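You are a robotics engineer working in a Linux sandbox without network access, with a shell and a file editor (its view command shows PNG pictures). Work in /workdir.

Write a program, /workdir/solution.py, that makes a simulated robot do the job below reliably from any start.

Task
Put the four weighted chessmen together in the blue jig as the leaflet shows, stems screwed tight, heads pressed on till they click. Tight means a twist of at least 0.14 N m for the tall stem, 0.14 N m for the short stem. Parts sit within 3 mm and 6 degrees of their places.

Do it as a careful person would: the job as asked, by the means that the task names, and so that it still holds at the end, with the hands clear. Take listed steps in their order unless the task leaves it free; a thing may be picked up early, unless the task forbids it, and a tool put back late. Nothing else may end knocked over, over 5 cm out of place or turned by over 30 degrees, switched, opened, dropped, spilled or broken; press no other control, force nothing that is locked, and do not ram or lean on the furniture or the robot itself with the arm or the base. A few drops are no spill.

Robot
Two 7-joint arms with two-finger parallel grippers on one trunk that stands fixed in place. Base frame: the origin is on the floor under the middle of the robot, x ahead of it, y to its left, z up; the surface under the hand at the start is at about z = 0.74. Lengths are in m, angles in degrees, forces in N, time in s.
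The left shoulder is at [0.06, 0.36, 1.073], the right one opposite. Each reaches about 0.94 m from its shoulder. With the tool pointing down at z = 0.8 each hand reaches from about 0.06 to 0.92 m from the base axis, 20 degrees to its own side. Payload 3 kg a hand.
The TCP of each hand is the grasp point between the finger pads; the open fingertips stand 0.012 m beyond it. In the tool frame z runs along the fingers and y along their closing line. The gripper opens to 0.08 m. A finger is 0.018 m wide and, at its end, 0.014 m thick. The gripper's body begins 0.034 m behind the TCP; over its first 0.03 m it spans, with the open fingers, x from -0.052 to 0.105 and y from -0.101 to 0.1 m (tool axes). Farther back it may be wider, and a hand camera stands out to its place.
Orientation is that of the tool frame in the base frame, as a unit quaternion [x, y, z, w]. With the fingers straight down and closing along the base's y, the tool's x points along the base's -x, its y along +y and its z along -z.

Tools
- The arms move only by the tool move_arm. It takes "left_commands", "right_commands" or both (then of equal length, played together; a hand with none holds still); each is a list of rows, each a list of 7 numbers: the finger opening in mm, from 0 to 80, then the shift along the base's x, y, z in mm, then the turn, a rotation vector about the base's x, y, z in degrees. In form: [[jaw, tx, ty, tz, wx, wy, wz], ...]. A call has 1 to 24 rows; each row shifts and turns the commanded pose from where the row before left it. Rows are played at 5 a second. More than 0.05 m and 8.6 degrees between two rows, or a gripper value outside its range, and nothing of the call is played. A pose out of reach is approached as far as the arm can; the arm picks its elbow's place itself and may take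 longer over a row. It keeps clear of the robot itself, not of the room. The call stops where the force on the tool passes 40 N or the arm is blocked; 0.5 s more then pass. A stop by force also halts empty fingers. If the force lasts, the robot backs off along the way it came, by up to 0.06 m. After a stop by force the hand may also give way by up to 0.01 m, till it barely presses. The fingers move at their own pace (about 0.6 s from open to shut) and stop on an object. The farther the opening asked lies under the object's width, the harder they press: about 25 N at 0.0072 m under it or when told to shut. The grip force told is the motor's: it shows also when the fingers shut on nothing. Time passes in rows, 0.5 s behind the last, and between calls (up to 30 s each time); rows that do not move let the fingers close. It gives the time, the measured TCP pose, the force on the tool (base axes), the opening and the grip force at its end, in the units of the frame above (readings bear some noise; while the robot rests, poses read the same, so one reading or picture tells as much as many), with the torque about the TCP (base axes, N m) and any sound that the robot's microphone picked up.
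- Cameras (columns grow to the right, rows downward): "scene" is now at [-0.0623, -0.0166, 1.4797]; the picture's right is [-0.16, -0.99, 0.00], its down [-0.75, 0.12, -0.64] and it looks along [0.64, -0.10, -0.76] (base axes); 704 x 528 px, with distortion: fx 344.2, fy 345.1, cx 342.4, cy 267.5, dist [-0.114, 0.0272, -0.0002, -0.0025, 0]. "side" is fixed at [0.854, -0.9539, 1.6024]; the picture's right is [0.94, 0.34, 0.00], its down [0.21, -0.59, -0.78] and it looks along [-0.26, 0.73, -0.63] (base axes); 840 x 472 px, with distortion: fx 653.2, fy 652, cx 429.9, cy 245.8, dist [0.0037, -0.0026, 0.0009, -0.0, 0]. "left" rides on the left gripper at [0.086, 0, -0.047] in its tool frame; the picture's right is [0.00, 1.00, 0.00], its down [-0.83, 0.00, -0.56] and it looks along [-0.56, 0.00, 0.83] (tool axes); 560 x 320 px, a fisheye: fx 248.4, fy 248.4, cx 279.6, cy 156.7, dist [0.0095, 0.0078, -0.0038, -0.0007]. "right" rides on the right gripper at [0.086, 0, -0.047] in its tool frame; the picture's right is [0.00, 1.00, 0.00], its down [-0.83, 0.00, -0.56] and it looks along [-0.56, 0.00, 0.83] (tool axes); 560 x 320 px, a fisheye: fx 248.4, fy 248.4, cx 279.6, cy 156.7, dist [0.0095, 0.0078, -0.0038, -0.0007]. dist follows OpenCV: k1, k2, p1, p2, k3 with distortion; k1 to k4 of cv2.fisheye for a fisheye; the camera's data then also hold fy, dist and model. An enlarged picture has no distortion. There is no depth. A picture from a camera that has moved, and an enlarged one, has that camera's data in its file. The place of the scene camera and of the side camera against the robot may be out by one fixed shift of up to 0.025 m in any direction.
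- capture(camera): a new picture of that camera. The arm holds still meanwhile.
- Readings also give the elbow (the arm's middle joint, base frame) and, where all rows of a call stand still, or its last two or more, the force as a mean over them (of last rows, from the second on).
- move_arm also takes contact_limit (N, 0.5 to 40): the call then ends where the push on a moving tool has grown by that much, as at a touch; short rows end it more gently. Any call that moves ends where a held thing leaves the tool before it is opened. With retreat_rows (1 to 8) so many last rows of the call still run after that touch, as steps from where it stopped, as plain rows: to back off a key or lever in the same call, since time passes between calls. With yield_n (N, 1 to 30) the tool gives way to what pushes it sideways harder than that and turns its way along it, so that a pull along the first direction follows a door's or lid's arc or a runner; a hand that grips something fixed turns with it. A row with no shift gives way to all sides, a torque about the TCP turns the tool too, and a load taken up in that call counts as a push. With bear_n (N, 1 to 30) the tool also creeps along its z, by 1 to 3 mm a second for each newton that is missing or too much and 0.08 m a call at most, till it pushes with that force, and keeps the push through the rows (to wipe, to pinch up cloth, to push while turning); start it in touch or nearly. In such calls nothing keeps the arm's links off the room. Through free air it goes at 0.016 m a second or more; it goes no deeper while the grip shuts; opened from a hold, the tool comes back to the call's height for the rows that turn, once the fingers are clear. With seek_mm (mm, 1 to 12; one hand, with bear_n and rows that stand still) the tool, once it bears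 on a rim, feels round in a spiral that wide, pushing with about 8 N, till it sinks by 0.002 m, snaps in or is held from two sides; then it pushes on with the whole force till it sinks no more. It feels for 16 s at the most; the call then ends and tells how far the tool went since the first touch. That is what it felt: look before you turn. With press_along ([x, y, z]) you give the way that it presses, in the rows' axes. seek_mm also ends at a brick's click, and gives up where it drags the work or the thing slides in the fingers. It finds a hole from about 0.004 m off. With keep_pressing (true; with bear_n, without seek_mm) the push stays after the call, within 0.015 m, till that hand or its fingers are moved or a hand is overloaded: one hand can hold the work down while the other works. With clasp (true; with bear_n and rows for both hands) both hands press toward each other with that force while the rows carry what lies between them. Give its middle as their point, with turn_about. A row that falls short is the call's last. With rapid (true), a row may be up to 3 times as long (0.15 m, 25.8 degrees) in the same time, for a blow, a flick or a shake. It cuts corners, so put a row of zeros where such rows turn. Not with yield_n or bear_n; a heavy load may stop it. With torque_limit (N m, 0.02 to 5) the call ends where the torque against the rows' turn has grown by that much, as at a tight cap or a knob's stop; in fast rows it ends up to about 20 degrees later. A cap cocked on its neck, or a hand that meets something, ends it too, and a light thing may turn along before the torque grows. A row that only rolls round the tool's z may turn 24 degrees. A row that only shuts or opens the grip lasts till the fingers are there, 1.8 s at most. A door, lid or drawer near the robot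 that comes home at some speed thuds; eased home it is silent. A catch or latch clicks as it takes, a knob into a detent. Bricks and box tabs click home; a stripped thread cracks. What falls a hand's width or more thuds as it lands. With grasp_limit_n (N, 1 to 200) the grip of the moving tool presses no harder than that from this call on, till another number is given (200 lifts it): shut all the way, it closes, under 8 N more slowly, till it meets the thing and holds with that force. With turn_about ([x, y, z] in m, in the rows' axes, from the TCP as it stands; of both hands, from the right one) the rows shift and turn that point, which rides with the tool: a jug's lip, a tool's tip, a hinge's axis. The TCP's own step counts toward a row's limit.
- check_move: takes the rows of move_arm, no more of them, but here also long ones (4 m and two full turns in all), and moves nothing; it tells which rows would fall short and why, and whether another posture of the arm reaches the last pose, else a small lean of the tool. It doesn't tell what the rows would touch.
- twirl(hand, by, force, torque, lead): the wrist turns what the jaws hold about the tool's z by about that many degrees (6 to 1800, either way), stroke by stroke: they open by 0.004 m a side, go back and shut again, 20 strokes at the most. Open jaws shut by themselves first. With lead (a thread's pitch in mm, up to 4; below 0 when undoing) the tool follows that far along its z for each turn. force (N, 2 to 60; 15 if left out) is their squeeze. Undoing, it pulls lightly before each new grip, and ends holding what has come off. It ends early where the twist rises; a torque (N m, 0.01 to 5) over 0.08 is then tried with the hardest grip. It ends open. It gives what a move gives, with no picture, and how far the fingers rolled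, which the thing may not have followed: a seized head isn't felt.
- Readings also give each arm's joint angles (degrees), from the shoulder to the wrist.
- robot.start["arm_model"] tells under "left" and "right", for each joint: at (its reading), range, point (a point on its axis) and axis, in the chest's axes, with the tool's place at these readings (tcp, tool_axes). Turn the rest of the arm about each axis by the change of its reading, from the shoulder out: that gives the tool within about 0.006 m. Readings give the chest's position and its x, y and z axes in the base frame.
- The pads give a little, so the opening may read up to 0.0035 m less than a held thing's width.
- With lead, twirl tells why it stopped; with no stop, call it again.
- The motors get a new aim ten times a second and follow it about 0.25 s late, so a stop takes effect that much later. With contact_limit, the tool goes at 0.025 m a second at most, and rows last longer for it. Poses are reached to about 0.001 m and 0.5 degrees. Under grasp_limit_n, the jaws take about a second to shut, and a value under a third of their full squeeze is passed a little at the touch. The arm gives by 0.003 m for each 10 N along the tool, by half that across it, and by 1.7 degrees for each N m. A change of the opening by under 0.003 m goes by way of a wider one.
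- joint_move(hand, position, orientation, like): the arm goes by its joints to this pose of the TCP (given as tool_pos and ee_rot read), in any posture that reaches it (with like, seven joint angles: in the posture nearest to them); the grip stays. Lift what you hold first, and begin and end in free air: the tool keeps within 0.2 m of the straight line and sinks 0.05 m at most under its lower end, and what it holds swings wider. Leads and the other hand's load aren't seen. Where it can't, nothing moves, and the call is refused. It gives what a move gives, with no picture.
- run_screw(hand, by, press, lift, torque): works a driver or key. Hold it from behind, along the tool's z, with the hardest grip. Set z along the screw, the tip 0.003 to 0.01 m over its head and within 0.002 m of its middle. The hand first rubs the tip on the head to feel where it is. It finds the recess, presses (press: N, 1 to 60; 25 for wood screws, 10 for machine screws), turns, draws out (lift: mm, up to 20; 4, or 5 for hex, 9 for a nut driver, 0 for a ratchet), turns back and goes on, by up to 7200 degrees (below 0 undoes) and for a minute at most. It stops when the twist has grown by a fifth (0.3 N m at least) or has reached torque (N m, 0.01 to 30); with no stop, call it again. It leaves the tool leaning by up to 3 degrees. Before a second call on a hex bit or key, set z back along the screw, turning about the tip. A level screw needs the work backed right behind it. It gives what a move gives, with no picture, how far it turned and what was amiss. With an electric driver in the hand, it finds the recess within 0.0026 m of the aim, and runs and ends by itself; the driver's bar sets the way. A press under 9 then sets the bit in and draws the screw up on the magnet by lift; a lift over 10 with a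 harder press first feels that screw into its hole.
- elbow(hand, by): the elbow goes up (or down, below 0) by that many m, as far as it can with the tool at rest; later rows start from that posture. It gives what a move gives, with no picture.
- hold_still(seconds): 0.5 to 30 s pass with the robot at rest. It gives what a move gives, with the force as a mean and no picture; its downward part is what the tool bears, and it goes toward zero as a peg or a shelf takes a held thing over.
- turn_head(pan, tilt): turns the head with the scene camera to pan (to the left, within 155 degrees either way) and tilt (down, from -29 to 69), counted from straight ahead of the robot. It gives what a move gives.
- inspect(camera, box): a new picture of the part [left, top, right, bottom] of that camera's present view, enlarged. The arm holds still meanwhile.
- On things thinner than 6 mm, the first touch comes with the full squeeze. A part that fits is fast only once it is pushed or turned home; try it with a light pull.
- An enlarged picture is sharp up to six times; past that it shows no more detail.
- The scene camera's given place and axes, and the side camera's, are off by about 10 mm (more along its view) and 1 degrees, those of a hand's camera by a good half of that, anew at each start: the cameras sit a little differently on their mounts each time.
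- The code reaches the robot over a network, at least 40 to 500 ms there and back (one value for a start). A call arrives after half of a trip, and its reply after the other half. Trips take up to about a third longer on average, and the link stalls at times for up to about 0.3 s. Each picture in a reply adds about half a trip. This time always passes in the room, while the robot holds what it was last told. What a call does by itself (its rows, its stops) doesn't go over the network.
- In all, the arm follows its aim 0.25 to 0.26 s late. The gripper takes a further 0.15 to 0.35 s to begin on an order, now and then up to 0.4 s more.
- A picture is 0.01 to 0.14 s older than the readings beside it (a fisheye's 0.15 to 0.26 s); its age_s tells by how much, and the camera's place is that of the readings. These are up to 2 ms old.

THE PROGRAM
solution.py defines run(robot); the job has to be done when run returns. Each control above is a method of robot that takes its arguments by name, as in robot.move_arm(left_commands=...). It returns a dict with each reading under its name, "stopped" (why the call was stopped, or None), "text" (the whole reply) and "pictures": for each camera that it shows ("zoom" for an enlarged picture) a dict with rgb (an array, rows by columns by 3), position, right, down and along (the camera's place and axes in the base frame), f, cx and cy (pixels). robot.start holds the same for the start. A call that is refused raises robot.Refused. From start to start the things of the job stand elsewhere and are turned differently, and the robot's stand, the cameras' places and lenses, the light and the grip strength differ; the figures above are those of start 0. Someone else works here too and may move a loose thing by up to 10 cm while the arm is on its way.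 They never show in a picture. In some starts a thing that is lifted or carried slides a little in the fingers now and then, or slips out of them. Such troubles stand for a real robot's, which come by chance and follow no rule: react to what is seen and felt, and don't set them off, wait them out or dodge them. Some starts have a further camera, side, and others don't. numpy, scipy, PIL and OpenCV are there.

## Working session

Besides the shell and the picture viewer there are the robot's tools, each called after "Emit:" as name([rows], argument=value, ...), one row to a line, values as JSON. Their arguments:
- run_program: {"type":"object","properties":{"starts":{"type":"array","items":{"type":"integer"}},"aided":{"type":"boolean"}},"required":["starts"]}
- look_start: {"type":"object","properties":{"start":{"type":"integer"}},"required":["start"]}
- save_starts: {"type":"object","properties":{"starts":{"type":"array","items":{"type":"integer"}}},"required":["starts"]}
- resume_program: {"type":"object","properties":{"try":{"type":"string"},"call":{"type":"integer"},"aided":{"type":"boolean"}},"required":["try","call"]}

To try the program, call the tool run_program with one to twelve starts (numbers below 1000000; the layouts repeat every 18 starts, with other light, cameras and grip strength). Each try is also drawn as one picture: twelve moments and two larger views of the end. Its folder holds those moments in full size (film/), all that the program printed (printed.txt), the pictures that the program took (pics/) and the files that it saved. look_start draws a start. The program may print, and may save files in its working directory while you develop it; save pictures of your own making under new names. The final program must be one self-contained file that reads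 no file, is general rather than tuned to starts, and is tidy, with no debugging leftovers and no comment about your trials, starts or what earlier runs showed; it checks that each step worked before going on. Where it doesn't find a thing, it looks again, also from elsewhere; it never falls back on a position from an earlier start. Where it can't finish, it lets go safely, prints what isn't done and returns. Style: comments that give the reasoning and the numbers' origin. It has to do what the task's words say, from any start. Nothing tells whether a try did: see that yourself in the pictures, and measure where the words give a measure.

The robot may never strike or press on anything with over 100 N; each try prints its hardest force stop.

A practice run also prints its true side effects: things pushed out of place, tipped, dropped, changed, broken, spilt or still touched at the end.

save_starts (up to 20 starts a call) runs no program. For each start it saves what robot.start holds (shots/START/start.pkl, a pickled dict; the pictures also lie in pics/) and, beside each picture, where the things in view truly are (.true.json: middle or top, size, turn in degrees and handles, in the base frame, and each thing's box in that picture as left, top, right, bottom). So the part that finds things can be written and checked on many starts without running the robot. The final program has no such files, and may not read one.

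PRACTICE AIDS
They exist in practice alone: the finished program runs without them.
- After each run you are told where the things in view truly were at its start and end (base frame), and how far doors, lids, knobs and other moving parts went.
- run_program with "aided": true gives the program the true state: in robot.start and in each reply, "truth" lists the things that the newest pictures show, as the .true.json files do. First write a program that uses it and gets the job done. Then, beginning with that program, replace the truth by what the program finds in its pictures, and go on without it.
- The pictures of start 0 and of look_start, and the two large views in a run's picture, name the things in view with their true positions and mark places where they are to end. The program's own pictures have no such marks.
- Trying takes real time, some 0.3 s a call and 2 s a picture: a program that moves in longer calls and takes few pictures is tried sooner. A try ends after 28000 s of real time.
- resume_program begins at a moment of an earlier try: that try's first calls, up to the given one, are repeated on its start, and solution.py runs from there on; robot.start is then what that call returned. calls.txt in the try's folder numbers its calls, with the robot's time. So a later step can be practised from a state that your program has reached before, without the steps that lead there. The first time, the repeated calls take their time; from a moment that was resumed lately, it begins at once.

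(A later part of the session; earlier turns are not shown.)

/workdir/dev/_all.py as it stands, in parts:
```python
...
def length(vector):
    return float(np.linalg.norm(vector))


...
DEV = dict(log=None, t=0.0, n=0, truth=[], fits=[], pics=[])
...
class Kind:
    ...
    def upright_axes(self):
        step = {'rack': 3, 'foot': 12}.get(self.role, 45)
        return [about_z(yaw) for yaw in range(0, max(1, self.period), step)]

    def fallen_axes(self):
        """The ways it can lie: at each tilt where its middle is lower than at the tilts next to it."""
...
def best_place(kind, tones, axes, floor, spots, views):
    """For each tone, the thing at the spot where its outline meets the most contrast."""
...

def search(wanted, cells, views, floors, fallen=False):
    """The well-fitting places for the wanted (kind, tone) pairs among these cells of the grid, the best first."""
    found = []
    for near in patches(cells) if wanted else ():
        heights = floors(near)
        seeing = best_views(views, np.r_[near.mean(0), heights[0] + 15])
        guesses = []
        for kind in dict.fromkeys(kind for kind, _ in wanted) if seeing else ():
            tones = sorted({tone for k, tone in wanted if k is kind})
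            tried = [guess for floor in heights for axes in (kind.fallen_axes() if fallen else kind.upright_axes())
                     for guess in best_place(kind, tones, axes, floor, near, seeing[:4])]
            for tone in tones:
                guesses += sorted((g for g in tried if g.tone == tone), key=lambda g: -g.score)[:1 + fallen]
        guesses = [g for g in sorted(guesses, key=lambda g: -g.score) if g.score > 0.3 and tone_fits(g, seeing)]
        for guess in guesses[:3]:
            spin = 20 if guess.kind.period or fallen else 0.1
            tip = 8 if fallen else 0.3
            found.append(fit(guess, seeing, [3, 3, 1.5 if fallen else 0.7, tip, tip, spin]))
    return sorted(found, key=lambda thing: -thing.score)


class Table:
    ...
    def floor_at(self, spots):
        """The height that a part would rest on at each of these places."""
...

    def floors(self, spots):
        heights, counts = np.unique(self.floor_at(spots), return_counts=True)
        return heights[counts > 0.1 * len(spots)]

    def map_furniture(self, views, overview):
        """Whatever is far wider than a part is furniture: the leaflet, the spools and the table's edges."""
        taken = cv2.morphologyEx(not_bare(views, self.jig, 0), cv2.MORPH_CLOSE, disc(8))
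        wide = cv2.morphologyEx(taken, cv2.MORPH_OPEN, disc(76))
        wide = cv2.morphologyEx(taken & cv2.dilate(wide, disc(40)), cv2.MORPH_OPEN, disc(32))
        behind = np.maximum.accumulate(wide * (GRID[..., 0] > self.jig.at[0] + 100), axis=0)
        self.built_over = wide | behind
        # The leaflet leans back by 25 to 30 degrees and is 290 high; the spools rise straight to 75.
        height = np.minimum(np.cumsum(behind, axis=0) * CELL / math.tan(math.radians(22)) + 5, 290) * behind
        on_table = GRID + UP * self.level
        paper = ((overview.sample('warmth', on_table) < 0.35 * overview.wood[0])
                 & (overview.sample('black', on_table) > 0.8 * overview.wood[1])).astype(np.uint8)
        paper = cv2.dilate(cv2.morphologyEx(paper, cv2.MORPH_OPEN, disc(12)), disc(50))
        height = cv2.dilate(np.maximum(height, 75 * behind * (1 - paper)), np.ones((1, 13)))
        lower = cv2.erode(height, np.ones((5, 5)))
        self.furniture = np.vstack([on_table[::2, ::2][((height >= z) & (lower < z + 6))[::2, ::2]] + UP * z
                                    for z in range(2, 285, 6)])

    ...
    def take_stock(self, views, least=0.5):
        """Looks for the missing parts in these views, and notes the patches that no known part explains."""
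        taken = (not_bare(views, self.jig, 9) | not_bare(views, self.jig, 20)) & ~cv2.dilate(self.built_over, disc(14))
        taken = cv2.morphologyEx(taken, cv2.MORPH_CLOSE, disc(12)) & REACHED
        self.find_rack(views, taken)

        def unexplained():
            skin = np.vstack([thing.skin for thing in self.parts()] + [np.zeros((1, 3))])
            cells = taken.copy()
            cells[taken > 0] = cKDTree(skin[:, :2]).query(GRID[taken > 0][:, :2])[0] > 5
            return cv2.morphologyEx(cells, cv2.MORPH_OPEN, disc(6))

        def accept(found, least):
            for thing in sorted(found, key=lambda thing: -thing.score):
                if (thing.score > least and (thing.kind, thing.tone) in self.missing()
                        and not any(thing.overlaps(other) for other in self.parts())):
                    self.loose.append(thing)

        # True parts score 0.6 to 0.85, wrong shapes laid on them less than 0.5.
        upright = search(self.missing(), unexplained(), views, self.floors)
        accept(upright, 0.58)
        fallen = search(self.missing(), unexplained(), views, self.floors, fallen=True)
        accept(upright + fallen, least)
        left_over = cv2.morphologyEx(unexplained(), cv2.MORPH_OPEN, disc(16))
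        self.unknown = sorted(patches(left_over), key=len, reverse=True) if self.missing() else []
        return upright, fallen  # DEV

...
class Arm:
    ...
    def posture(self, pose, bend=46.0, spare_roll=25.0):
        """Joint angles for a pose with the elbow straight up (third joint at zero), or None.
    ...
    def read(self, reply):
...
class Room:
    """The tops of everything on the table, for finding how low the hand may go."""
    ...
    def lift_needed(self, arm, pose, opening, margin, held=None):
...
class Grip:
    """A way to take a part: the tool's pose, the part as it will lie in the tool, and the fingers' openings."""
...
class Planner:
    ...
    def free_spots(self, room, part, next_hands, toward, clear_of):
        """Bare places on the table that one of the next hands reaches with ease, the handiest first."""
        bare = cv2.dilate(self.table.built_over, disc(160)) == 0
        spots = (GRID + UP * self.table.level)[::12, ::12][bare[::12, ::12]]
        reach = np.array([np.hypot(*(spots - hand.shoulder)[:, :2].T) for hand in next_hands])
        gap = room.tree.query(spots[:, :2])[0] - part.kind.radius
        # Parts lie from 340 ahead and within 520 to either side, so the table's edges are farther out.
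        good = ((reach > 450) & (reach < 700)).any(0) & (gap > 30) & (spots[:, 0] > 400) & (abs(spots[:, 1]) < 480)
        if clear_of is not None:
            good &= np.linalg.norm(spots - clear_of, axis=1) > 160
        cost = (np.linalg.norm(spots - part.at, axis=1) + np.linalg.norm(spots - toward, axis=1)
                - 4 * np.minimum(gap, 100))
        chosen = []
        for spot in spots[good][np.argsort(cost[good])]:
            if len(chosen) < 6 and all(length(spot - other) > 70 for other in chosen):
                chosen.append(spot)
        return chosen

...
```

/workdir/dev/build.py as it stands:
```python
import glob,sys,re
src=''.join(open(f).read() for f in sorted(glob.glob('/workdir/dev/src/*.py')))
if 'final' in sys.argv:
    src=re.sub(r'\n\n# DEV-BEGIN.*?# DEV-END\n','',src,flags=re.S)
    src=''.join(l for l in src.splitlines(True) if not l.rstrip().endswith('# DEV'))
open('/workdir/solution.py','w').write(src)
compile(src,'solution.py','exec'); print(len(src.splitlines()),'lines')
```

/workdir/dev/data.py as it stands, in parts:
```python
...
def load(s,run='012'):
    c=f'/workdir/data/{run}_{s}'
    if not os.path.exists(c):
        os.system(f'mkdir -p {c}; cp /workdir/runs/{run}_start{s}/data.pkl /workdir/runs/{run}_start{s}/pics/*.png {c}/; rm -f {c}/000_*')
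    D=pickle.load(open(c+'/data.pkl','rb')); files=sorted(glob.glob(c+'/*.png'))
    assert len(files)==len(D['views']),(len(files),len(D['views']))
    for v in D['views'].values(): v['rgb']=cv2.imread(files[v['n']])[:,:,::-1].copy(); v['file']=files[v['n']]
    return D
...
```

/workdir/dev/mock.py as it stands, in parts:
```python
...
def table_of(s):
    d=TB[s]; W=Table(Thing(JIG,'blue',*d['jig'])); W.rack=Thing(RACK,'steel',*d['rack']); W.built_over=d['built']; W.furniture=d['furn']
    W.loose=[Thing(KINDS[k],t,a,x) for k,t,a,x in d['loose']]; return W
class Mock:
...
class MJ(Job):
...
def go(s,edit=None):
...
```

```bash
cd /workdir/dev; cat > t10.py <<'E'
from mock import *
def show(s,name,near,leans):
    R=Mock(pickle.load(open(f'/workdir/shots/{s}/start.pkl','rb'))); J=MJ(R); W=table_of(s)
    p=min(W.loose,key=lambda t:length(t.at[:2]-near)); room=Room(W,without=[p]); print(s,p,p.at,[(str(t),t.at) for t in W.loose if t is not p and length(t.at-p.at)<140])
    f=W.furniture; d=np.hypot(*(f-p.at)[:,:2].T); print(' furniture nearest',f[d.argmin()])
    h=min(J.hands,key=lambda h:length(h.shoulder-p.at))
    for lean in leans:
        line=[]
        for yaw in range(0,360,30):
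            g=Grip(h,p,yaw+p.yaw*(p.kind.role=='foot'),lean); q=h.posture(g.pose,bend=30)
            if q is not None: line.append(f'{yaw}:q{q[3]:.0f}/{room.lift_needed(h,g.pose,g.opening,3.5):.0f}/{room.lift_needed(h,g.pose,g.opening,9):.0f}')
        print(' ',lean,' '.join(line))
show(12,'',[859,107],(16,22,26,32,-16,-22,-32))
show(10,'',[345,344],(0,8,-8,-16)); show(17,'',[390,257],(0,))
E
OMP_NUM_THREADS=1 timeout 560 python3 -u t10.py
```

```text
12 black rook head [869.2 108.7 741.7] []
 furniture nearest [936.  108.  743.7]
  16 330:q31/10/14
  22 0:q48/13/13 330:q49/11/15
  26 0:q54/14/14 30:q32/9/9 300:q39/37/43 330:q55/11/17
  32 0:q59/15/16 30:q42/9/10 300:q47/24/39 330:q60/12/16
  -16 
  -22 180:q48/13/13
  -32 180:q59/15/16 210:q42/9/10
10 steel large weight [345.4 343.7 741.4] []
 furniture nearest [840.  188.  743.1]
  0 
  8 150:q166/-1/-1 210:q166/-1/-1 240:q163/-1/-1 270:q161/-1/-1 300:q158/-1/-1
  -8 30:q166/-1/-1 60:q163/-1/-1 90:q161/-1/-1 120:q158/-1/-1 210:q156/-1/-1 240:q159/-1/-1 270:q162/-1/-1 300:q164/-1/-1 330:q166/-1/-1
  -16 0:q163/-1/-1 30:q163/-1/-1 60:q162/-1/-1 90:q161/-1/-1 120:q160/-1/-1 150:q156/-1/-1 210:q157/-1/-1 240:q160/-1/-1 270:q162/-1/-1 300:q163/-1/-1 330:q163/-1/-1
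17 white small foot [389.2 256.6 742.4] [('white large foot', array([447.1, 168.4, 741.7]))]
 furniture nearest [864.  208.  743.7]
  0 0:q163/-6/-6 30:q163/-6/-6 150:q163/-6/-6 180:q163/-6/-6 210:q163/-6/-6 240:q163/-6/-6 270:q163/-6/-6 300:q163/-6/-6 330:q163/-6/-6
```

```bash
cd /workdir/dev; python3 - <<'E'
p='src/25_find.py'; s=open(p).read()
s=s.replace('''def search(wanted, cells, views, floors, fallen=False):''','''def search(wanted, cells, views, floor_at, fallen=False):''')
s=s.replace('''        heights = floors(near)
''','''        heights, counts = np.unique(floor_at(near), return_counts=True)
        heights = heights[counts > 0.1 * len(near)]
''')
s=s.replace('''            tried = [guess for floor in heights for axes in (kind.fallen_axes() if fallen else kind.upright_axes())
                     for guess in best_place(kind, tones, axes, floor, near, seeing[:4])]
''','''            tried = [guess for floor in heights for axes in (kind.fallen_axes() if fallen else kind.upright_axes())
                     for guess in best_place(kind, tones, axes, floor, near[floor_at(near) == floor], seeing[:4])]
''')
open(p,'w').write(s)
p='src/27_table.py'; s=open(p).read()
a=s.index('    def floors(self'); b=s.index('    def map_furniture')
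s=s[:a]+s[b:]
s=s.replace('self.floors','self.floor_at')
open(p,'w').write(s)
p='src/40_plan.py'; s=open(p).read()
s=s.replace("((reach > 450) & (reach < 700))","((reach > 500) & (reach < 720))")
open(p,'w').write(s)
E
cat > t10.py <<'E'
from mock import *
import _all
_all.DEV['log']=open('/tmp/l.txt','w')
go(10)
E
OMP_NUM_THREADS=1 timeout 560 python3 -u t10.py; grep move /tmp/l.txt; python3 build.py
```

```text
start 10
  relay white king head left [600.6 -56.1 774.3 219.    0. ] cost 0 -> [ 432.  -48.  794. -135.   -0.] [432.  -48.  741.1] 0
   l16 l0 l0 l0 l151 l0 l458 r30 r0 r0 r0 r0 l0 l0 l0 l0 sim 392 cpu 57
  10.0 move white king head [600.6 -56.1 749.3] left [600.6 -56.1 774.3 219.    0. ] cost 40.0 to [432.  -48.  741.1] 0.0
  30.8 move black small foot [803.  339.2 741. ] left [803.  339.2 759.5 287.8   0. ] cost 15.6 to [593.6 -63.8 749.1] 0.0
  55.0 move white small foot [463.7 155.5 741.5] left [463.7 155.5 760.  259.3   0. ] cost 0.0 to [593.6  12.2 749.1] 0.0
  74.0 move black large foot [759.8 524.  740.6] left [759.8 524.  759.1 328.    0. ] cost 0.0 to [593.5  88.2 749.1] 0.0
  97.6 move white large foot [673.5 400.1 741.1] left [673.5 400.1 759.6 247.4   0. ] cost 0.0 to [593.5 164.2 749.1] 0.0
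 117.4 move steel small weight [671.  202.3 740.9] left [671.1 202.3 754.9 210.    0. ] cost 150.53 to [593.6 -63.8 763.1] 0.0
 138.4 move steel small weight [561.  371.6 741.3] left [561.  371.6 755.3 270.    0. ] cost 0.0 to [593.6  12.2 763.1] 0.0
 160.4 move steel large weight [784.5  65.6 740.7] left [784.5  65.6 754.7   0.    0. ] cost 457.57 to [593.5  88.2 763.1] 0.0
 182.6 move steel large weight [345.4 343.7 741.4] right [345.4 343.7 755.4  30.    0. ] cost 70.07 to [593.5 164.2 763.1] 0.0
 212.4 move black short stem [ 522.2 -143.9  741. ] right [ 522.1 -143.9  779.5   90.     0. ] cost 0.0 to [593.6 -63.8 763.1] 0.0
 232.0 move white short stem [ 756.3 -263.7  740.3] right [ 756.1 -263.6  778.8   75.     0. ] cost 0.0 to [593.6  12.2 763.1] 0.0
 255.8 move black tall stem [ 454.1 -242.9  741.2] right [ 453.9 -242.7  796.2  105.     0. ] cost 0.0 to [593.5  88.2 763.1] 0.0
 278.4 move white tall stem [ 685.3 -167.8  740.7] right [ 685.  -167.7  795.7  105.     0. ] cost 0.0 to [593.5 164.2 763.1] 0.0
 301.0 move black rook head [705.8 215.7 740.6] left [705.8 215.7 759.6 262.3   0. ] cost 40.0 to [593.6 -63.8 815.1] 0.0
 330.2 move white bishop head [735.3 303.5 741.3] left [735.3 303.5 761.3 225.    0. ] cost 0.0 to [593.6  12.2 815.1] 0.0
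 352.2 move black queen head [690.5 258.3 741.1] left [690.5 258.3 767.1 252.2   0. ] cost 0.0 to [593.5  88.2 835.1] 0.0
 371.4 move white king head [432.  -48.  741.1] left [432.  -48.  766.1 225.    0. ] cost 0.0 to [593.5 164.2 835.1] 0.0
1514 lines
```

Emit:
run_program(starts=[0,8,10,15], aided=true)

```text
start 0: the program ran to its end; ended at 1609 s after 961 calls; force stops 0; side effects: none; picture: runs/013_start0/film.png
truly, at the start (base frame, m): large foot middle [0.477, 0.1, 0.757], turned 38.0 degrees; large steel weight middle [0.625, 0.199, 0.745], turned -172.0 degrees; large foot middle [0.692, 0.275, 0.757], turned 27.0 degrees; large steel weight middle [0.697, 0.173, 0.745], turned 80.0 degrees; small foot middle [0.784, 0.235, 0.757], turned -167.0 degrees; small steel weight middle [0.595, 0.141, 0.745], turned -55.0 degrees; small foot middle [0.466, 0.226, 0.757], turned -72.0 degrees; small steel weight middle [0.765, -0.211, 0.745], turned 21.0 degrees; tall stem middle [0.554, -0.399, 0.78], turned -5.0 degrees; king head middle [0.647, 0.096, 0.763], turned 158.0 degrees; tall stem middle [0.511, -0.102, 0.78], turned -32.0 degrees; queen head middle [0.774, -0.087, 0.756], turned 155.0 degrees; short stem middle [0.501, -0.233, 0.77], turned -164.0 degrees; bishop head middle [0.509, -0.02, 0.756], turned -118.0 degrees; short stem middle [0.736, -0.322, 0.77], turned 158.0 degrees; rook head middle [0.666, -0.201, 0.754], turned -84.0 degrees
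truly, at the end (base frame, m): large foot middle [0.594, 0.064, 0.765], turned 29.0 degrees; large steel weight middle [0.594, 0.064, 0.767], turned -175.0 degrees; large foot middle [0.594, -0.012, 0.765], turned 29.0 degrees; large steel weight middle [0.594, -0.012, 0.767], turned 78.0 degrees; small foot middle [0.594, -0.088, 0.765], turned -150.0 degrees; small steel weight middle [0.593, -0.088, 0.767], turned -96.0 degrees; small foot middle [0.594, -0.163, 0.765], turned -91.0 degrees; small steel weight middle [0.594, -0.163, 0.767], turned -7.0 degrees; tall stem middle [0.594, 0.064, 0.802], turned -59.0 degrees; king head middle [0.594, 0.064, 0.857], turned 90.0 degrees; tall stem middle [0.594, -0.012, 0.802], turned -88.0 degrees; queen head middle [0.594, -0.012, 0.85], turned 160.0 degrees; short stem middle [0.594, -0.088, 0.792], turned 139.0 degrees; bishop head middle [0.594, -0.088, 0.83], turned -117.0 degrees; short stem middle [0.594, -0.163, 0.792], turned 104.0 degrees; rook head middle [0.594, -0.163, 0.828], turned -91.0 degrees
bishop 0 there is no room to put the white small foot down
bishop 1 the right hand was stopped: stopped in row 3 (right hand): the held thing left the tool; the commanded pose is now the measured one

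start 8: the program ran to its end; ended at 2608 s after 1307 calls; force stops 0; side effects: none; picture: runs/013_start8/film.png
truly, at the start (base frame, m): large foot middle [0.692, 0.09, 0.757], turned -35.0 degrees; large steel weight middle [0.614, 0.209, 0.745], turned 172.0 degrees; large foot middle [0.473, -0.092, 0.757], turned -157.0 degrees; large steel weight middle [0.603, -0.338, 0.745], turned -160.0 degrees; small foot middle [0.775, 0.127, 0.757], turned 128.0 degrees; small steel weight middle [0.435, 0.116, 0.745], turned -156.0 degrees; small foot middle [0.484, -0.013, 0.757], turned -91.0 degrees; small steel weight middle [0.495, 0.243, 0.745], turned -153.0 degrees; tall stem middle [0.721, -0.395, 0.78], turned -22.0 degrees; king head middle [0.749, -0.221, 0.763], turned -5.0 degrees; tall stem middle [0.414, -0.386, 0.78], turned 100.0 degrees; queen head middle [0.814, -0.077, 0.756], turned -44.0 degrees; short stem middle [0.533, -0.519, 0.77], turned 180.0 degrees; bishop head middle [0.725, -0.111, 0.764], turned -75.0 degrees; short stem middle [0.789, -0.277, 0.77], turned -158.0 degrees; rook head middle [0.509, -0.157, 0.754], turned -107.0 degrees
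truly, at the end (base frame, m): large foot middle [0.594, 0.014, 0.765], turned 28.0 degrees; large steel weight middle [0.594, -0.062, 0.767], turned 170.0 degrees; large foot middle [0.594, -0.062, 0.765], turned -92.0 degrees; large steel weight middle [0.594, 0.014, 0.767], turned -161.0 degrees; small foot middle [0.594, -0.138, 0.765], turned 88.0 degrees; small steel weight middle [0.594, -0.214, 0.767], turned -159.0 degrees; small foot middle [0.594, -0.214, 0.765], turned -91.0 degrees; small steel weight middle [0.594, -0.137, 0.767], turned -157.0 degrees; tall stem middle [0.594, 0.014, 0.802], turned -79.0 degrees; king head middle [0.749, -0.221, 0.763], turned -5.0 degrees; tall stem middle [0.594, -0.062, 0.802], turned 44.0 degrees; queen head middle [0.814, -0.077, 0.756], turned -44.0 degrees; short stem middle [0.594, -0.138, 0.792], turned 143.0 degrees; bishop head middle [0.725, -0.111, 0.764], turned -75.0 degrees; short stem middle [0.594, -0.214, 0.792], turned 147.0 degrees; rook head middle [0.594, -0.214, 0.828], turned -91.0 degrees
bishop 3 no white bishop head is to be seen
bishop 3 no white bishop head is to be seen
bishop 3 no white bishop head is to be seen
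bishop 3 no white bishop head is to be seen
bishop 3 no white bishop head is to be seen
CRASH Traceback (most recent call last):
  File "solution.py", line 1511, in run
    Job(robot).work()
    ~~~~~~~~~~~~~~~^^
  File "solution.py", line 1504, in work
    raise Trouble('giving up')
<run_path>.Trouble: giving up

start 10: the program ran to its end; ended at 1522 s after 989 calls; force stops 0; side effects: none; picture: runs/013_start10/film.png
truly, at the start (base frame, m): large foot middle [0.674, 0.4, 0.757], turned -173.0 degrees; large steel weight middle [0.345, 0.344, 0.745], turned 153.0 degrees; large foot middle [0.76, 0.524, 0.757], turned -153.0 degrees; large steel weight middle [0.786, 0.066, 0.745], turned 16.0 degrees; small foot middle [0.464, 0.156, 0.757], turned -41.0 degrees; small steel weight middle [0.561, 0.372, 0.745], turned -124.0 degrees; small foot middle [0.803, 0.339, 0.757], turned 110.0 degrees; small steel weight middle [0.672, 0.203, 0.745], turned -22.0 degrees; tall stem middle [0.686, -0.168, 0.78], turned 121.0 degrees; king head middle [0.601, -0.056, 0.771], turned 8.0 degrees; tall stem middle [0.454, -0.243, 0.78], turned 55.0 degrees; queen head middle [0.691, 0.258, 0.756], turned -92.0 degrees; short stem middle [0.757, -0.264, 0.77], turned 164.0 degrees; bishop head middle [0.736, 0.304, 0.756], turned -109.0 degrees; short stem middle [0.522, -0.144, 0.77], turned -110.0 degrees; rook head middle [0.706, 0.216, 0.754], turned -69.0 degrees
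truly, at the end (base frame, m): large foot middle [0.594, 0.164, 0.765], turned -151.0 degrees; large steel weight middle [0.594, 0.164, 0.767], turned 151.0 degrees; large foot middle [0.594, 0.088, 0.765], turned 149.0 degrees; large steel weight middle [0.595, 0.088, 0.767], turned 0.0 degrees; small foot middle [0.594, 0.012, 0.765], turned -30.0 degrees; small steel weight middle [0.594, 0.012, 0.767], turned -125.0 degrees; small foot middle [0.594, -0.064, 0.765], turned 89.0 degrees; small steel weight middle [0.594, -0.064, 0.767], turned -27.0 degrees; tall stem middle [0.594, 0.164, 0.802], turned 66.0 degrees; king head middle [0.594, 0.164, 0.857], turned 92.0 degrees; tall stem middle [0.594, 0.088, 0.802], turned 0.0 degrees; queen head middle [0.594, 0.088, 0.85], turned -93.0 degrees; short stem middle [0.594, 0.012, 0.792], turned 125.0 degrees; bishop head middle [0.594, 0.012, 0.83], turned -110.0 degrees; short stem middle [0.594, -0.064, 0.792], turned -166.0 degrees; rook head middle [0.594, -0.064, 0.828], turned -89.0 degrees
rook 0 there is no room to put the black small foot down
king 0 the white large foot does not go into its place

start 15: the program ran to its end; ended at 1634 s after 950 calls; force stops 0; side effects: none; picture: runs/013_start15/film.png
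truly, at the start (base frame, m): large foot middle [0.39, 0.0, 0.757], turned 162.0 degrees; large steel weight middle [0.463, -0.089, 0.745], turned 89.0 degrees; large foot middle [0.708, 0.342, 0.757], turned -71.0 degrees; large steel weight middle [0.61, 0.199, 0.745], turned 101.0 degrees; small foot middle [0.609, 0.104, 0.757], turned 163.0 degrees; small steel weight middle [0.746, 0.214, 0.745], turned -140.0 degrees; small foot middle [0.66, 0.264, 0.757], turned -142.0 degrees; small steel weight middle [0.474, -0.141, 0.745], turned -179.0 degrees; tall stem middle [0.719, -0.458, 0.78], turned -179.0 degrees; king head middle [0.397, -0.152, 0.763], turned -16.0 degrees; tall stem middle [0.609, -0.403, 0.78], turned 29.0 degrees; queen head middle [0.785, -0.005, 0.752], turned -64.0 degrees; short stem middle [0.669, -0.169, 0.77], turned 144.0 degrees; bishop head middle [0.671, -0.373, 0.756], turned 35.0 degrees; short stem middle [0.522, -0.348, 0.77], turned -147.0 degrees; rook head middle [0.749, 0.112, 0.754], turned -56.0 degrees
truly, at the end (base frame, m): large foot middle [0.594, -0.036, 0.765], turned 150.0 degrees; large steel weight middle [0.595, -0.111, 0.767], turned 89.0 degrees; large foot middle [0.594, -0.112, 0.765], turned -91.0 degrees; large steel weight middle [0.594, -0.036, 0.767], turned 101.0 degrees; small foot middle [0.594, -0.188, 0.765], turned 150.0 degrees; small steel weight middle [0.594, -0.188, 0.767], turned -145.0 degrees; small foot middle [0.594, -0.264, 0.765], turned -151.0 degrees; small steel weight middle [0.594, -0.264, 0.767], turned 173.0 degrees; tall stem middle [0.594, -0.036, 0.802], turned 127.0 degrees; king head middle [0.594, -0.036, 0.857], turned -94.0 degrees; tall stem middle [0.594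, -0.112, 0.802], turned -25.0 degrees; queen head middle [0.594, -0.112, 0.85], turned -110.0 degrees; short stem middle [0.594, -0.188, 0.792], turned 91.0 degrees; bishop head middle [0.594, -0.188, 0.83], turned 35.0 degrees; short stem middle [0.594, -0.264, 0.792], turned 165.0 degrees; rook head middle [0.594, -0.264, 0.828], turned -90.0 degrees
queen 3 no hand can bring the black queen head to its place
```

```bash
cd /workdir; mkdir -p data/013; for s in 0 8 10 15; do mkdir -p data/013/$s; cp runs/013_start$s/{log.txt,data.pkl} data/013/$s/; cp -r runs/013_start$s/pics data/013/$s/; done; du -sh data; grep -v '   \. ' runs/013_start0/log.txt | cut -c1-200 | grep -v 'stock\|gripped\| move ' | head -120
```

```text
496M	data
 132.3 jig [594.  -49.3 740.4] 90.15 0.92 {'scene': array([-4.1,  2.5, 17.9,  0.1,  0.1, -0. ]), 'left': array([-0.8, -1.2,  0.4, -0.2, -0.2,  1. ]), 'right': array([ 2. , -2.6,  9.1,  0.3,  0.1, -0.2
 155.3 locate black small foot pic 38 score 0.81 moved [-0.1  0.8 -0.1] [-0.  -0.   0.1] true-found [ 0.4 -0.5 -0.4] yaw 0 tilt 0
 173.6 in hand black small foot pic 40 score 0.75 moved [-1.5  0.1  0.3] [-0.1  0.5  0. ] true-found [-0.3 -2.2  0.1] yaw 0 tilt 1
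 179.8 touched at 3.94 [ 0.7 -1. ]
 185.8 sought to -0.26 [0.3 0.3]
 191.5 placed black small foot pic 42 score 0.68 moved [ 0.4  1.3 -0.9] [-0.2  0.3  0.3] true-found [ 0.3 -2.   0.5] yaw 0 tilt 0
 202.6 locate white small foot pic 45 score 0.92 moved [ 1.4 -1.1 -0.1] [0. 0. 0.] true-found [-0.7  0.1 -0.4] yaw -1 tilt 0
 215.8 TROUBLE bishop 0 there is no room to put the white small foot down
 219.6 in hand white small foot pic 47 score 0.71 moved [0.1 0.4 0.8] [0.1 0.6 0. ] true-found [-0.8  0.2 -0. ] yaw 0 tilt 1
 310.6 locate white small foot pic 67 score 0.89 moved [ 1.1 -0.9 -0. ] [0.  0.  0.3] true-found [-1.  -0.3 -0.4] yaw 0 tilt 0
 331.1 in hand white small foot pic 69 score 0.7 moved [-0.4  0.6 -0.2] [0.  0.8 0.1] true-found [-0.9 -0.4 -0.3] yaw 0 tilt 0
 344.4 touched at 4.06 [-0.2 -0.4]
 362.3 sought to -0.14 [ 0.2 -0.8]
 368.4 placed white small foot pic 71 score 0.64 moved [ 0.1  0.2 -0.4] [0.1 0.1 0.1] true-found [-0.1 -0.9 -0. ] yaw 0 tilt 0
 374.4 locate black large foot pic 74 score 0.94 moved [ 0.7 -1.3 -0.1] [ 0.1 -0.   2. ] true-found [-0.   0.2 -0.3] yaw 0 tilt 0
 394.8 in hand black large foot pic 76 score 0.72 moved [-0.4  0.3  0.1] [ 0.2  0.3 -0. ] true-found [-0.   0.7 -0.5] yaw 0 tilt 0
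 404.8 touched at 0.71 [ 0.1 -0.6]
 411.2 placed black large foot pic 78 score 0.76 moved [ 0.  -2.1 -1.2] [ 1.8 -0.1 -0.3] true-found [0.1 1.4 0.8] yaw 0 tilt 0
 417.4 locate white large foot pic 81 score 0.95 moved [ 0.1 -0.6 -0.1] [0.1 0.  0.1] true-found [-0.6  0.3 -0.3] yaw 0 tilt 0
 434.1 in hand white large foot pic 83 score 0.64 moved [ 0.3 -0.  -0.3] [ 0.1  0.2 -0.1] true-found [-0.8  0.2 -0.2] yaw 0 tilt 0
 440.0 touched at -0.18 [ 0.2 -0.4]
 445.6 placed white large foot pic 85 score 0.65 moved [ 0.5 -0.2 -0. ] [0.3 0.4 0.2] true-found [-0.2  0.5 -0.4] yaw 0 tilt 0
 458.5 locate steel small weight pic 88 score 0.91 moved [ 0.5 -0.3 -0. ] [-0.  0. -0.] true-found [ 0.2 -1.1 -0.4] yaw 21 tilt 0
 472.8 in hand steel small weight pic 90 score 0.39 moved [-0.4  0.  -1.3] [ 0.  -3.2  0. ] true-found [-1.3 -0.3 -1.5] yaw 15 tilt 0
 484.6 touched at -0.41 [-0.7  0.3]
 490.3 placed steel small weight pic 92 score 0.18 moved [0.1 0.5 1.3] [-0.1  0.   0. ] true-found [-1.3 -1.2 -1.7] yaw -91 tilt 0
 498.0 locate steel small weight pic 95 score 0.9 moved [ 0.3  0.7 -0. ] [-0.  0. -0.] true-found [ 0.2 -1.4 -0.4] yaw -55 tilt 0
 514.3 TROUBLE bishop 1 the right hand was stopped: stopped in row 3 (right hand): the held thing left the tool; the commanded pose is now the measured one
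 584.2 locate steel small weight pic 115 score 0.87 moved [ 0.1  0.4 -0. ] [-0.  0. -0.] true-found [ 0.1 -0.4 -0.4] yaw -48 tilt 0
 603.3 in hand steel small weight pic 117 score 0.39 moved [-0.1  0.  -0. ] [ 0.  -0.6 -0. ] true-found [-0.8 -0.3 -0.4] yaw -48 tilt 1
 612.5 touched at -0.31 [ 1.1 -0. ]
 618.1 placed steel small weight pic 119 score 0.18 moved [ 0.6 -0.5  4.1] [-0. -0. -0.] true-found [ 0.3 -0.2 -4.5] yaw 177 tilt 0
 631.7 locate steel large weight pic 122 score 0.89 moved [ 0.7  0.2 -0. ] [-0.  0. -0.] true-found [ 0.  -0.9 -0.4] yaw 80 tilt 0
 652.0 in hand steel large weight pic 124 score 0.36 moved [ 0.5  0.  -2.4] [ 0.  -7.4  0. ] true-found [ 0.5  0.3 -3.6] yaw 79 tilt 1
 667.4 touched at 0.29 [ 1.  -0.9]
 673.0 placed steel large weight pic 126 score 0.24 moved [0.1 0.6 2. ] [ 0.1 -0.2 -0. ] true-found [ 1.1 -1.3 -2.4] yaw -11 tilt 0
 683.9 locate steel large weight pic 129 score 0.93 moved [ 0.5 -0.6 -0. ] [-0. -0. -0.] true-found [-0.3 -0.1 -0.4] yaw -172 tilt 0
 699.4 in hand steel large weight pic 131 score 0.59 moved [-0.5  0.1 -0.1] [ 0. -1. -0.] true-found [-0.2 -0.4 -0.1] yaw -173 tilt 0
 707.1 touched at -0.21 [ 0.5 -0.8]
 712.8 placed steel large weight pic 133 score 0.17 moved [ 1.  -0.5  3. ] [ 0.   0.1 -0. ] true-found [-0.7 -0.2 -3.5] yaw 97 tilt 0
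 724.5 locate black short stem pic 136 score 0.79 moved [-0.6 -0.  -0. ] [ 0.2 -0.  -0. ] true-found [-0.6 -0.9 -0.9] yaw 158 tilt 0
 742.2 in hand black short stem pic 138 score 0.58 moved [-0.8 -0.1 -0. ] [ 0.  -0.3 -0. ] true-found [ 0.2 -1.5 -0.4] yaw 158 tilt 0
 748.8 touched at 5.97 [-0.7  0. ]
 875.7 placed black short stem pic 140 score 0.57 moved [-0.1  0.4 -0.5] [0.8 0.1 0. ] true-found [-0.1 -1.  -0.4] yaw 13 tilt 0
 883.0 locate white short stem pic 143 score 0.83 moved [-0.6  0.7 -0. ] [ 0.3  0.  -0. ] true-found [-0.  -1.  -0.9] yaw -164 tilt 0
 899.9 in hand white short stem pic 145 score 0.43 moved [0.7 0.  1. ] [ 0.  -0.4  0. ] true-found [-0.  -0.2 -0.5] yaw -167 tilt 0
 909.3 touched at 8.48 [-0.6  0.6]
 926.5 sought to 7.08 [ 0.3 -1.2]
1045.6 placed white short stem pic 147 score 0.52 moved [-0.1 -0.3  0.2] [ 1.   0.2 -0. ] true-found [ 0.  -0.4 -1.1] yaw 48 tilt 0
1051.5 locate black tall stem pic 150 score 0.92 moved [-0.3  0.5 -0.1] [ 0.3  0.  -0. ] true-found [ 0.3 -0.2 -0.9] yaw -32 tilt 0
1073.7 in hand black tall stem pic 152 score 0.61 moved [-1.1 -0.1  1.2] [-0.1  0.2  0. ] true-found [-0.5 -1.3  0.1] yaw -32 tilt 1
1080.0 touched at 6.85 [0.2 0.4]
1198.0 placed black tall stem pic 154 score 0.52 moved [ 0.2  0.5 -0.8] [0.5 0.1 0. ] true-found [-0.  -1.2 -0.1] yaw -178 tilt 0
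1204.2 locate white tall stem pic 157 score 0.78 moved [-1.   0.2 -0. ] [ 0.3  0.1 -0. ] true-found [ 0.4 -0.9 -0.9] yaw -5 tilt 0
1225.5 in hand white tall stem pic 159 score 0.57 moved [ 0.3 -0.3  0.5] [ 0.1 -0.4  0. ] true-found [ 0.3 -0.8  0. ] yaw -4 tilt 1
1237.2 touched at 5.78 [0.3 0.4]
1365.9 placed white tall stem pic 161 score 0.47 moved [ 0.5 -0.3  0. ] [0.2 0.2 0. ] true-found [-0.1 -0.4 -0.9] yaw -150 tilt 0
1372.1 locate black rook head pic 164 score 0.72 moved [ 0.1  0.6 -0. ] [-0.  -0.   1.2] true-found [-0.7 -0.5 -0.4] yaw -1 tilt 0
1389.7 in hand black rook head pic 166 score 0.6 moved [-1.1  0.4  0.5] [-0.  -0.7 -0.1] true-found [-1.7 -0.7 -0. ] yaw -1 tilt 1
1395.7 touched at 5.79 [-0.9  0.1]
1398.4 pressed to -0.31
1404.8 placed black rook head pic 168 score 0.72 moved [-0.2  0.8  0.3] [ 0.1  0.7 -0.1] true-found [-0.1 -0.5 -0.7] yaw -1 tilt 0
1413.0 locate white bishop head pic 171 score 0.72 moved [ 1.2  1.  -0. ] [-0. -0. -0.] true-found [-1.3 -1.2 -0.4] yaw -118 tilt 0
1431.0 in hand white bishop head pic 173 score 0.13 moved [ 0.7  0.  -0.8] [ 0.   0.6 -0. ] true-found [-0.9  0.2 -0.4] yaw -117 tilt 1
1443.1 touched at 5.8 [0.7 0. ]
1445.7 pressed to -0.8
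1451.8 placed white bishop head pic 175 score 0.55 moved [-0.4  0.2  0.5] [-0.1 -0.1 -0. ] true-found [ 0.3 -0.9 -0.9] yaw 153 tilt 0
1457.4 locate black queen head pic 178 score 0.78 moved [0.9 0.4 0. ] [-0.   0.1 -0.3] true-found [-0.6 -1.5 -0.9] yaw -19 tilt 0
1480.1 in hand black queen head pic 180 score 0.57 moved [ 1.1  0.8 -1.4] [-0.2  0.6 -0. ] true-found [-0.4 -0.  -1.5] yaw -20 tilt 1
1491.5 touched at 6.12 [ 0.8 -0.4]
1494.2 pressed to -0.47
1500.2 placed black queen head pic 182 score 0.67 moved [ 0.3 -0.1  0.8] [-0.9  1.1 -0. ] true-found [-0.1 -0.6 -1.7] yaw -20 tilt 0
1528.4 locate white king head pic 185 score 0.64 moved [-0.4 -0.9 -0. ] [-0.   0.  -5.5] true-found [ 0.3  0.4 -0.4] yaw -11 tilt 0
1550.3 in hand white king head pic 187 score 0.48 moved [ 0.5 -0.1 -1.3] [ 0.  -1.3 -0. ] true-found [-0.3 -0.4 -1.1] yaw -12 tilt 1
1564.5 locate white king head pic 190 score 0.91 moved [ 0.9  0.4 -0. ] [ -0.   -0.  -10.9] true-found [-0.3  0.4 -0.4] yaw 0 tilt 0
1584.5 in hand white king head pic 192 score 0.57 moved [ 0.3 -0.2 -0.8] [ 0.1 -0.1 -0. ] true-found [-0.4 -0.2 -0.9] yaw -1 tilt 0
1593.6 touched at 5.69 [ 0.1 -0.6]
1596.2 pressed to -0.51
1602.9 placed white king head pic 194 score 0.66 moved [ 0.6 -0.1  0.4] [ 0.6 -0.9 -0.2] true-found [-0.3 -0.6 -0.8] yaw 0 tilt 0
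1608.5 END cpu 129.14 pictures 194
```

View /workdir/runs/013_start0/film.png

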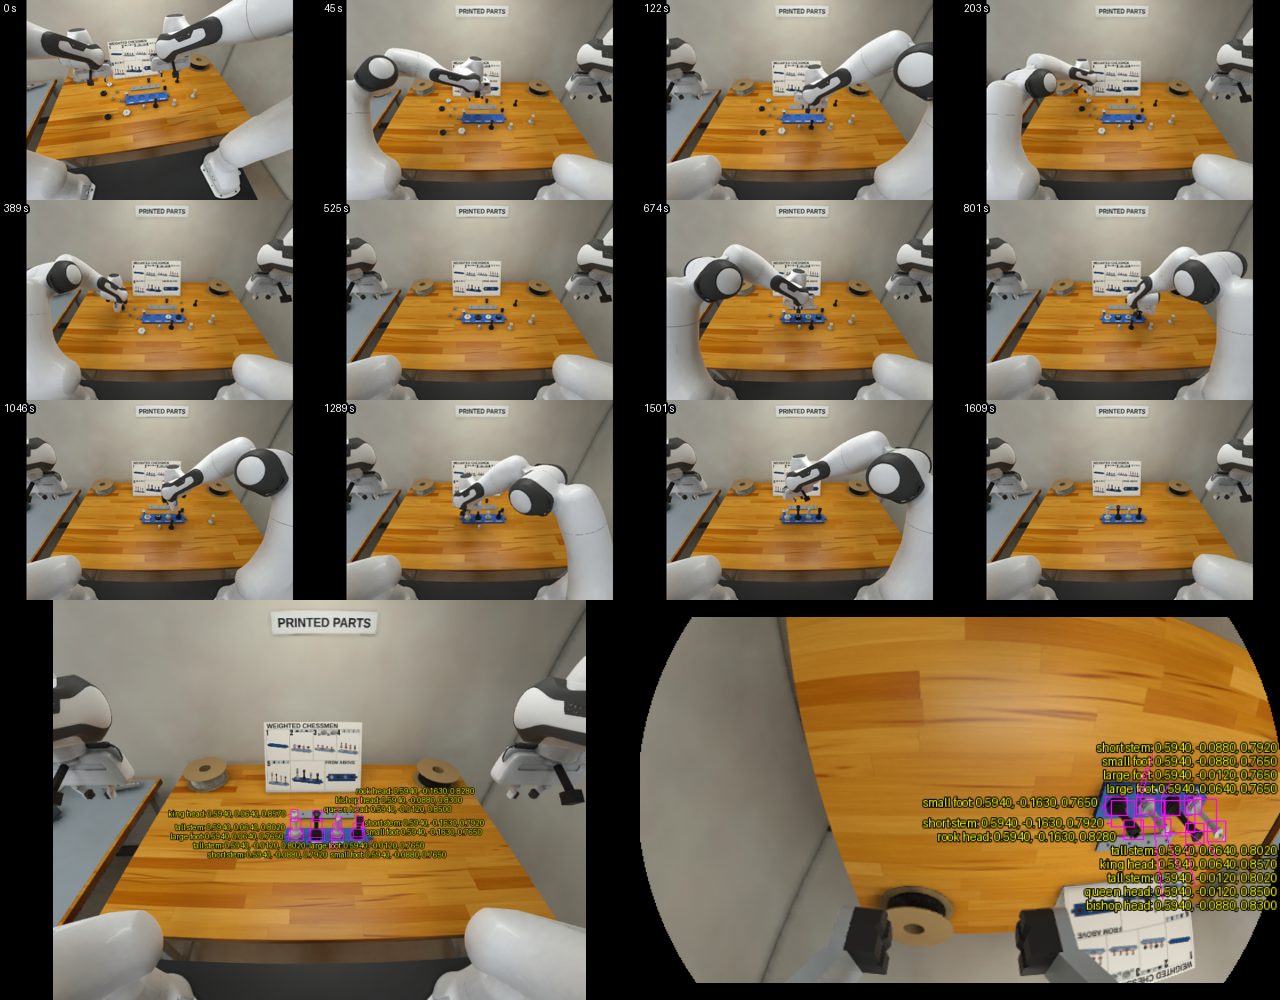

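```bash
cd /workdir; awk '$1>748 && $1<872' data/013/0/log.txt | cut -c1-230; for s in 0 8 10 15; do echo == $s; grep -A22 'twist at' data/013/$s/log.txt | awk '{for(i=1;i<=NF;i++) if($i=="Tz" && $(i+3)<23 && $(i+3)>19) printf "%s ", $(i+1)} /twist at/{print ""; print $0}' | sed 's/.*fingers/fingers/'; done
```

```text
 748.8   . r [ 593.8 -164.1  806.8   90.1    0.1] F [0.8 0.2 0.3] Tz -0.02 o 14.9 q [ 12. 122. -62.] ["stopped in row 7 (right hand): the force on the tool changed by as much as was asked; the commanded pose now lies on the row's 
 748.8 touched at 5.97 [-0.7  0. ]
 751.5   . r [ 593.9 -164.   805.9  -30.1    0.2] F [ 1.4 -0.9  5.2] Tz 0.02 o 14.9 q [-11. 123.  42.] 
 800.6   . r [ 593.5 -163.9  805.9  -30.9   -1. ] F [-0.5 -0.2  0. ] Tz 0.04 o 24.6 q [-10. 122.  42.] ['fingers rolled: 720.0', 'strokes: 6']
 843.6   . r [ 594.8 -164.8  802.4   70.4    0.3] F [ 0.1  0.9 -0.3] Tz -0.01 o 24.6 q [  9. 122. -45.] ['fingers rolled: 300.0', 'strokes: 6', 'stopped: the twist at the wrist rose to the torque asked for']
 844.8   . r [ 594.8 -164.8  802.4   70.4    0.3] F [0.  0.3 0.2] Tz 0.0 o 37.9 q [  9. 122. -45.] 
 845.6   . r [ 594.9 -164.8  815.5   70.4    0.1] F [-0.8 -0.1 -1.1] Tz 0.04 o 37.9 q [  9. 123. -44.] 
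 847.5   . r [ 594.3 -164.1  815.4  105.5    0.2] F [ 0.1 -0.6 -0.5] Tz 0.02 o 37.9 q [ 16. 122. -75.] 
 848.4   . r [ 594.  -162.6  815.2  105.4    0.2] F [-0.1 -0.2 -0.3] Tz 0.02 o 37.9 q [ 16. 122. -75.] 
 849.2   . r [ 594.  -162.7  815.2  105.4    0.2] F [ 0.7 -0.1  0.8] Tz -0.03 o 37.9 q [ 16. 122. -75.] 
 850.0   . r [ 595.  -163.7  815.5  105.4    0.2] F [-1.1  0.  -0.1] Tz -0.02 o 37.9 q [ 16. 122. -75.] 
 850.9   . r [ 595.  -163.6  815.9  105.4    0.2] F [ 0.5 -0.6  0.2] Tz 0.04 o 37.9 q [ 16. 122. -75.] 
 851.7   . r [ 594.2 -163.7  814.5  105.4    0.2] F [-1.  -0.1 -0.3] Tz 0.0 o 37.9 q [ 16. 122. -75.] 
 852.6   . r [ 594.1 -162.9  815.8  105.4    0.2] F [0.3 0.5 0. ] Tz 0.01 o 37.9 q [ 16. 122. -75.] 
 853.8   . r [ 594.1 -162.8  815.8  105.4    0.2] F [0.3 0.4 0.8] Tz 0.02 o 20.4 q [ 16. 122. -75.] 
 855.5   . r [ 594.2 -162.8  815.8  105.4    0.2] F [-0.3  0.1 -0.3] Tz 0.0 o 20.4 q [ 16. 122. -75.] 
 857.1   . r [ 593.9 -163.   815.8  104.2    0.2] F [ 0.3 -0.8 -0.3] Tz -0.01 o 20.4 q [ 16. 122. -74.] 
 858.8   . r [ 593.8 -162.8  816.3  103.3    0.2] F [0.2 0.1 0.1] Tz 0.0 o 20.4 q [ 16. 122. -73.] 
 860.4   . r [ 593.9 -162.8  816.1  102.5    0.1] F [ 0.4 -0.4  0.1] Tz 0.1 o 20.4 q [ 16. 122. -72.] 
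 862.0   . r [ 593.9 -162.8  816.1  101.9    0.2] F [0.1 0.6 0.3] Tz 0.25 o 20.4 q [ 15. 122. -72.] 
 863.7   . r [ 593.9 -162.8  816.   101.     0.2] F [-0.2 -0.7 -0.2] Tz 0.33 o 20.4 q [ 15. 122. -71.] 
 865.3   . r [ 593.9 -162.8  816.    99.8    0.2] F [ 0.  -0.2 -1.2] Tz 0.32 o 20.4 q [ 15. 122. -70.] 
 867.0   . r [ 593.8 -162.7  815.9   98.9    0.1] F [-0.3  0.1  0.6] Tz 0.39 o 20.4 q [ 15. 122. -69.] 
 868.6   . r [ 593.8 -162.7  815.9   98.1    0.2] F [ 0.4 -0.1 -0.4] Tz 0.39 o 20.4 q [ 15. 122. -68.] 
 869.9   . r [ 593.8 -162.6  815.9   97.1    0.2] F [ 0.1 -0.6  0.4] Tz 0.0 o 38.7 q [ 14. 122. -68.] 
 871.4   . r [ 593.9 -162.7  815.9   97.1    0.1] F [ 0.2 -0.5  0.1] Tz 0.01 o 37.5 q [ 14. 122. -68.] 
== 0

fingers rolled: 300.0', 'strokes: 6', 'stopped: the twist at the wrist rose to the torque asked for']
0.02 0.0 -0.01 0.0 0.1 0.25 0.33 0.32 0.39 0.39 
fingers rolled: 315.0', 'strokes: 4', 'stopped: the twist at the wrist rose to the torque asked for']
-0.02 -0.02 -0.02 -0.01 0.0 0.01 0.17 0.31 0.42 0.36 
fingers rolled: 338.0', 'strokes: 4', 'stopped: the twist at the wrist rose to the torque asked for']
0.0 0.02 -0.02 0.01 -0.04 0.23 0.36 0.41 0.42 0.24 
fingers rolled: 305.0', 'strokes: 5', 'stopped: the twist at the wrist rose to the torque asked for']
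-0.03 0.03 0.04 0.02 0.25 0.29 0.28 0.31 0.33 0.4 == 8

fingers rolled: 360.0', 'strokes: 5', 'stopped: the twist at the wrist rose to the torque asked for']
0.02 -0.01 0.0 0.02 0.22 0.29 0.34 0.37 0.41 0.45 
fingers rolled: 296.0', 'strokes: 5', 'stopped: the twist at the wrist rose to the torque asked for']
-0.01 0.0 0.0 -0.01 0.0 0.22 0.32 0.38 0.32 0.31 
fingers rolled: 497.0', 'strokes: 5', 'stopped: the twist at the wrist rose to the torque asked for']
-0.02 0.0 -0.01 0.0 0.04 -0.02 0.24 0.35 0.34 0.31 
fingers rolled: 352.0', 'strokes: 4', 'stopped: the twist at the wrist rose to the torque asked for']
-0.02 0.03 -0.02 -0.02 0.0 0.06 0.32 0.39 0.33 0.27 == 10

fingers rolled: 306.0', 'strokes: 4', 'stopped: the twist at the wrist rose to the torque asked for']
-0.03 0.01 -0.01 0.01 0.06 0.28 0.45 0.52 0.4 0.39 
fingers rolled: 295.0', 'strokes: 4', 'stopped: the twist at the wrist rose to the torque asked for']
0.0 -0.01 -0.06 0.01 0.13 0.35 0.4 0.39 0.36 0.31 
fingers rolled: 306.0', 'strokes: 4', 'stopped: the twist at the wrist rose to the torque asked for']
-0.02 0.05 0.02 0.0 0.02 0.21 0.5 0.37 0.39 0.33 
fingers rolled: 312.0', 'strokes: 4', 'stopped: the twist at the wrist rose to the torque asked for']
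0.05 0.02 0.01 0.03 0.03 0.22 0.24 0.24 0.2 0.22 == 15

fingers rolled: 295.0', 'strokes: 5', 'stopped: the twist at the wrist rose to the torque asked for']
-0.01 0.01 -0.01 0.0 0.09 0.14 0.2 0.28 0.23 0.29 
fingers rolled: 332.0', 'strokes: 4', 'stopped: the twist at the wrist rose to the torque asked for']
0.02 -0.03 0.01 0.0 0.08 0.23 0.28 0.22 0.24 0.2 
fingers rolled: 534.0', 'strokes: 7', 'stopped: the twist at the wrist rose to the torque asked for']
0.02 0.01 0.0 0.0 0.02 0.22 0.25 0.26 0.33 0.35 
fingers rolled: 523.0', 'strokes: 5', 'stopped: the twist at the wrist rose to the torque asked for']
-0.01 0.01 0.01 -0.03 0.04 0.14 0.25 0.27 0.25 0.27 
```

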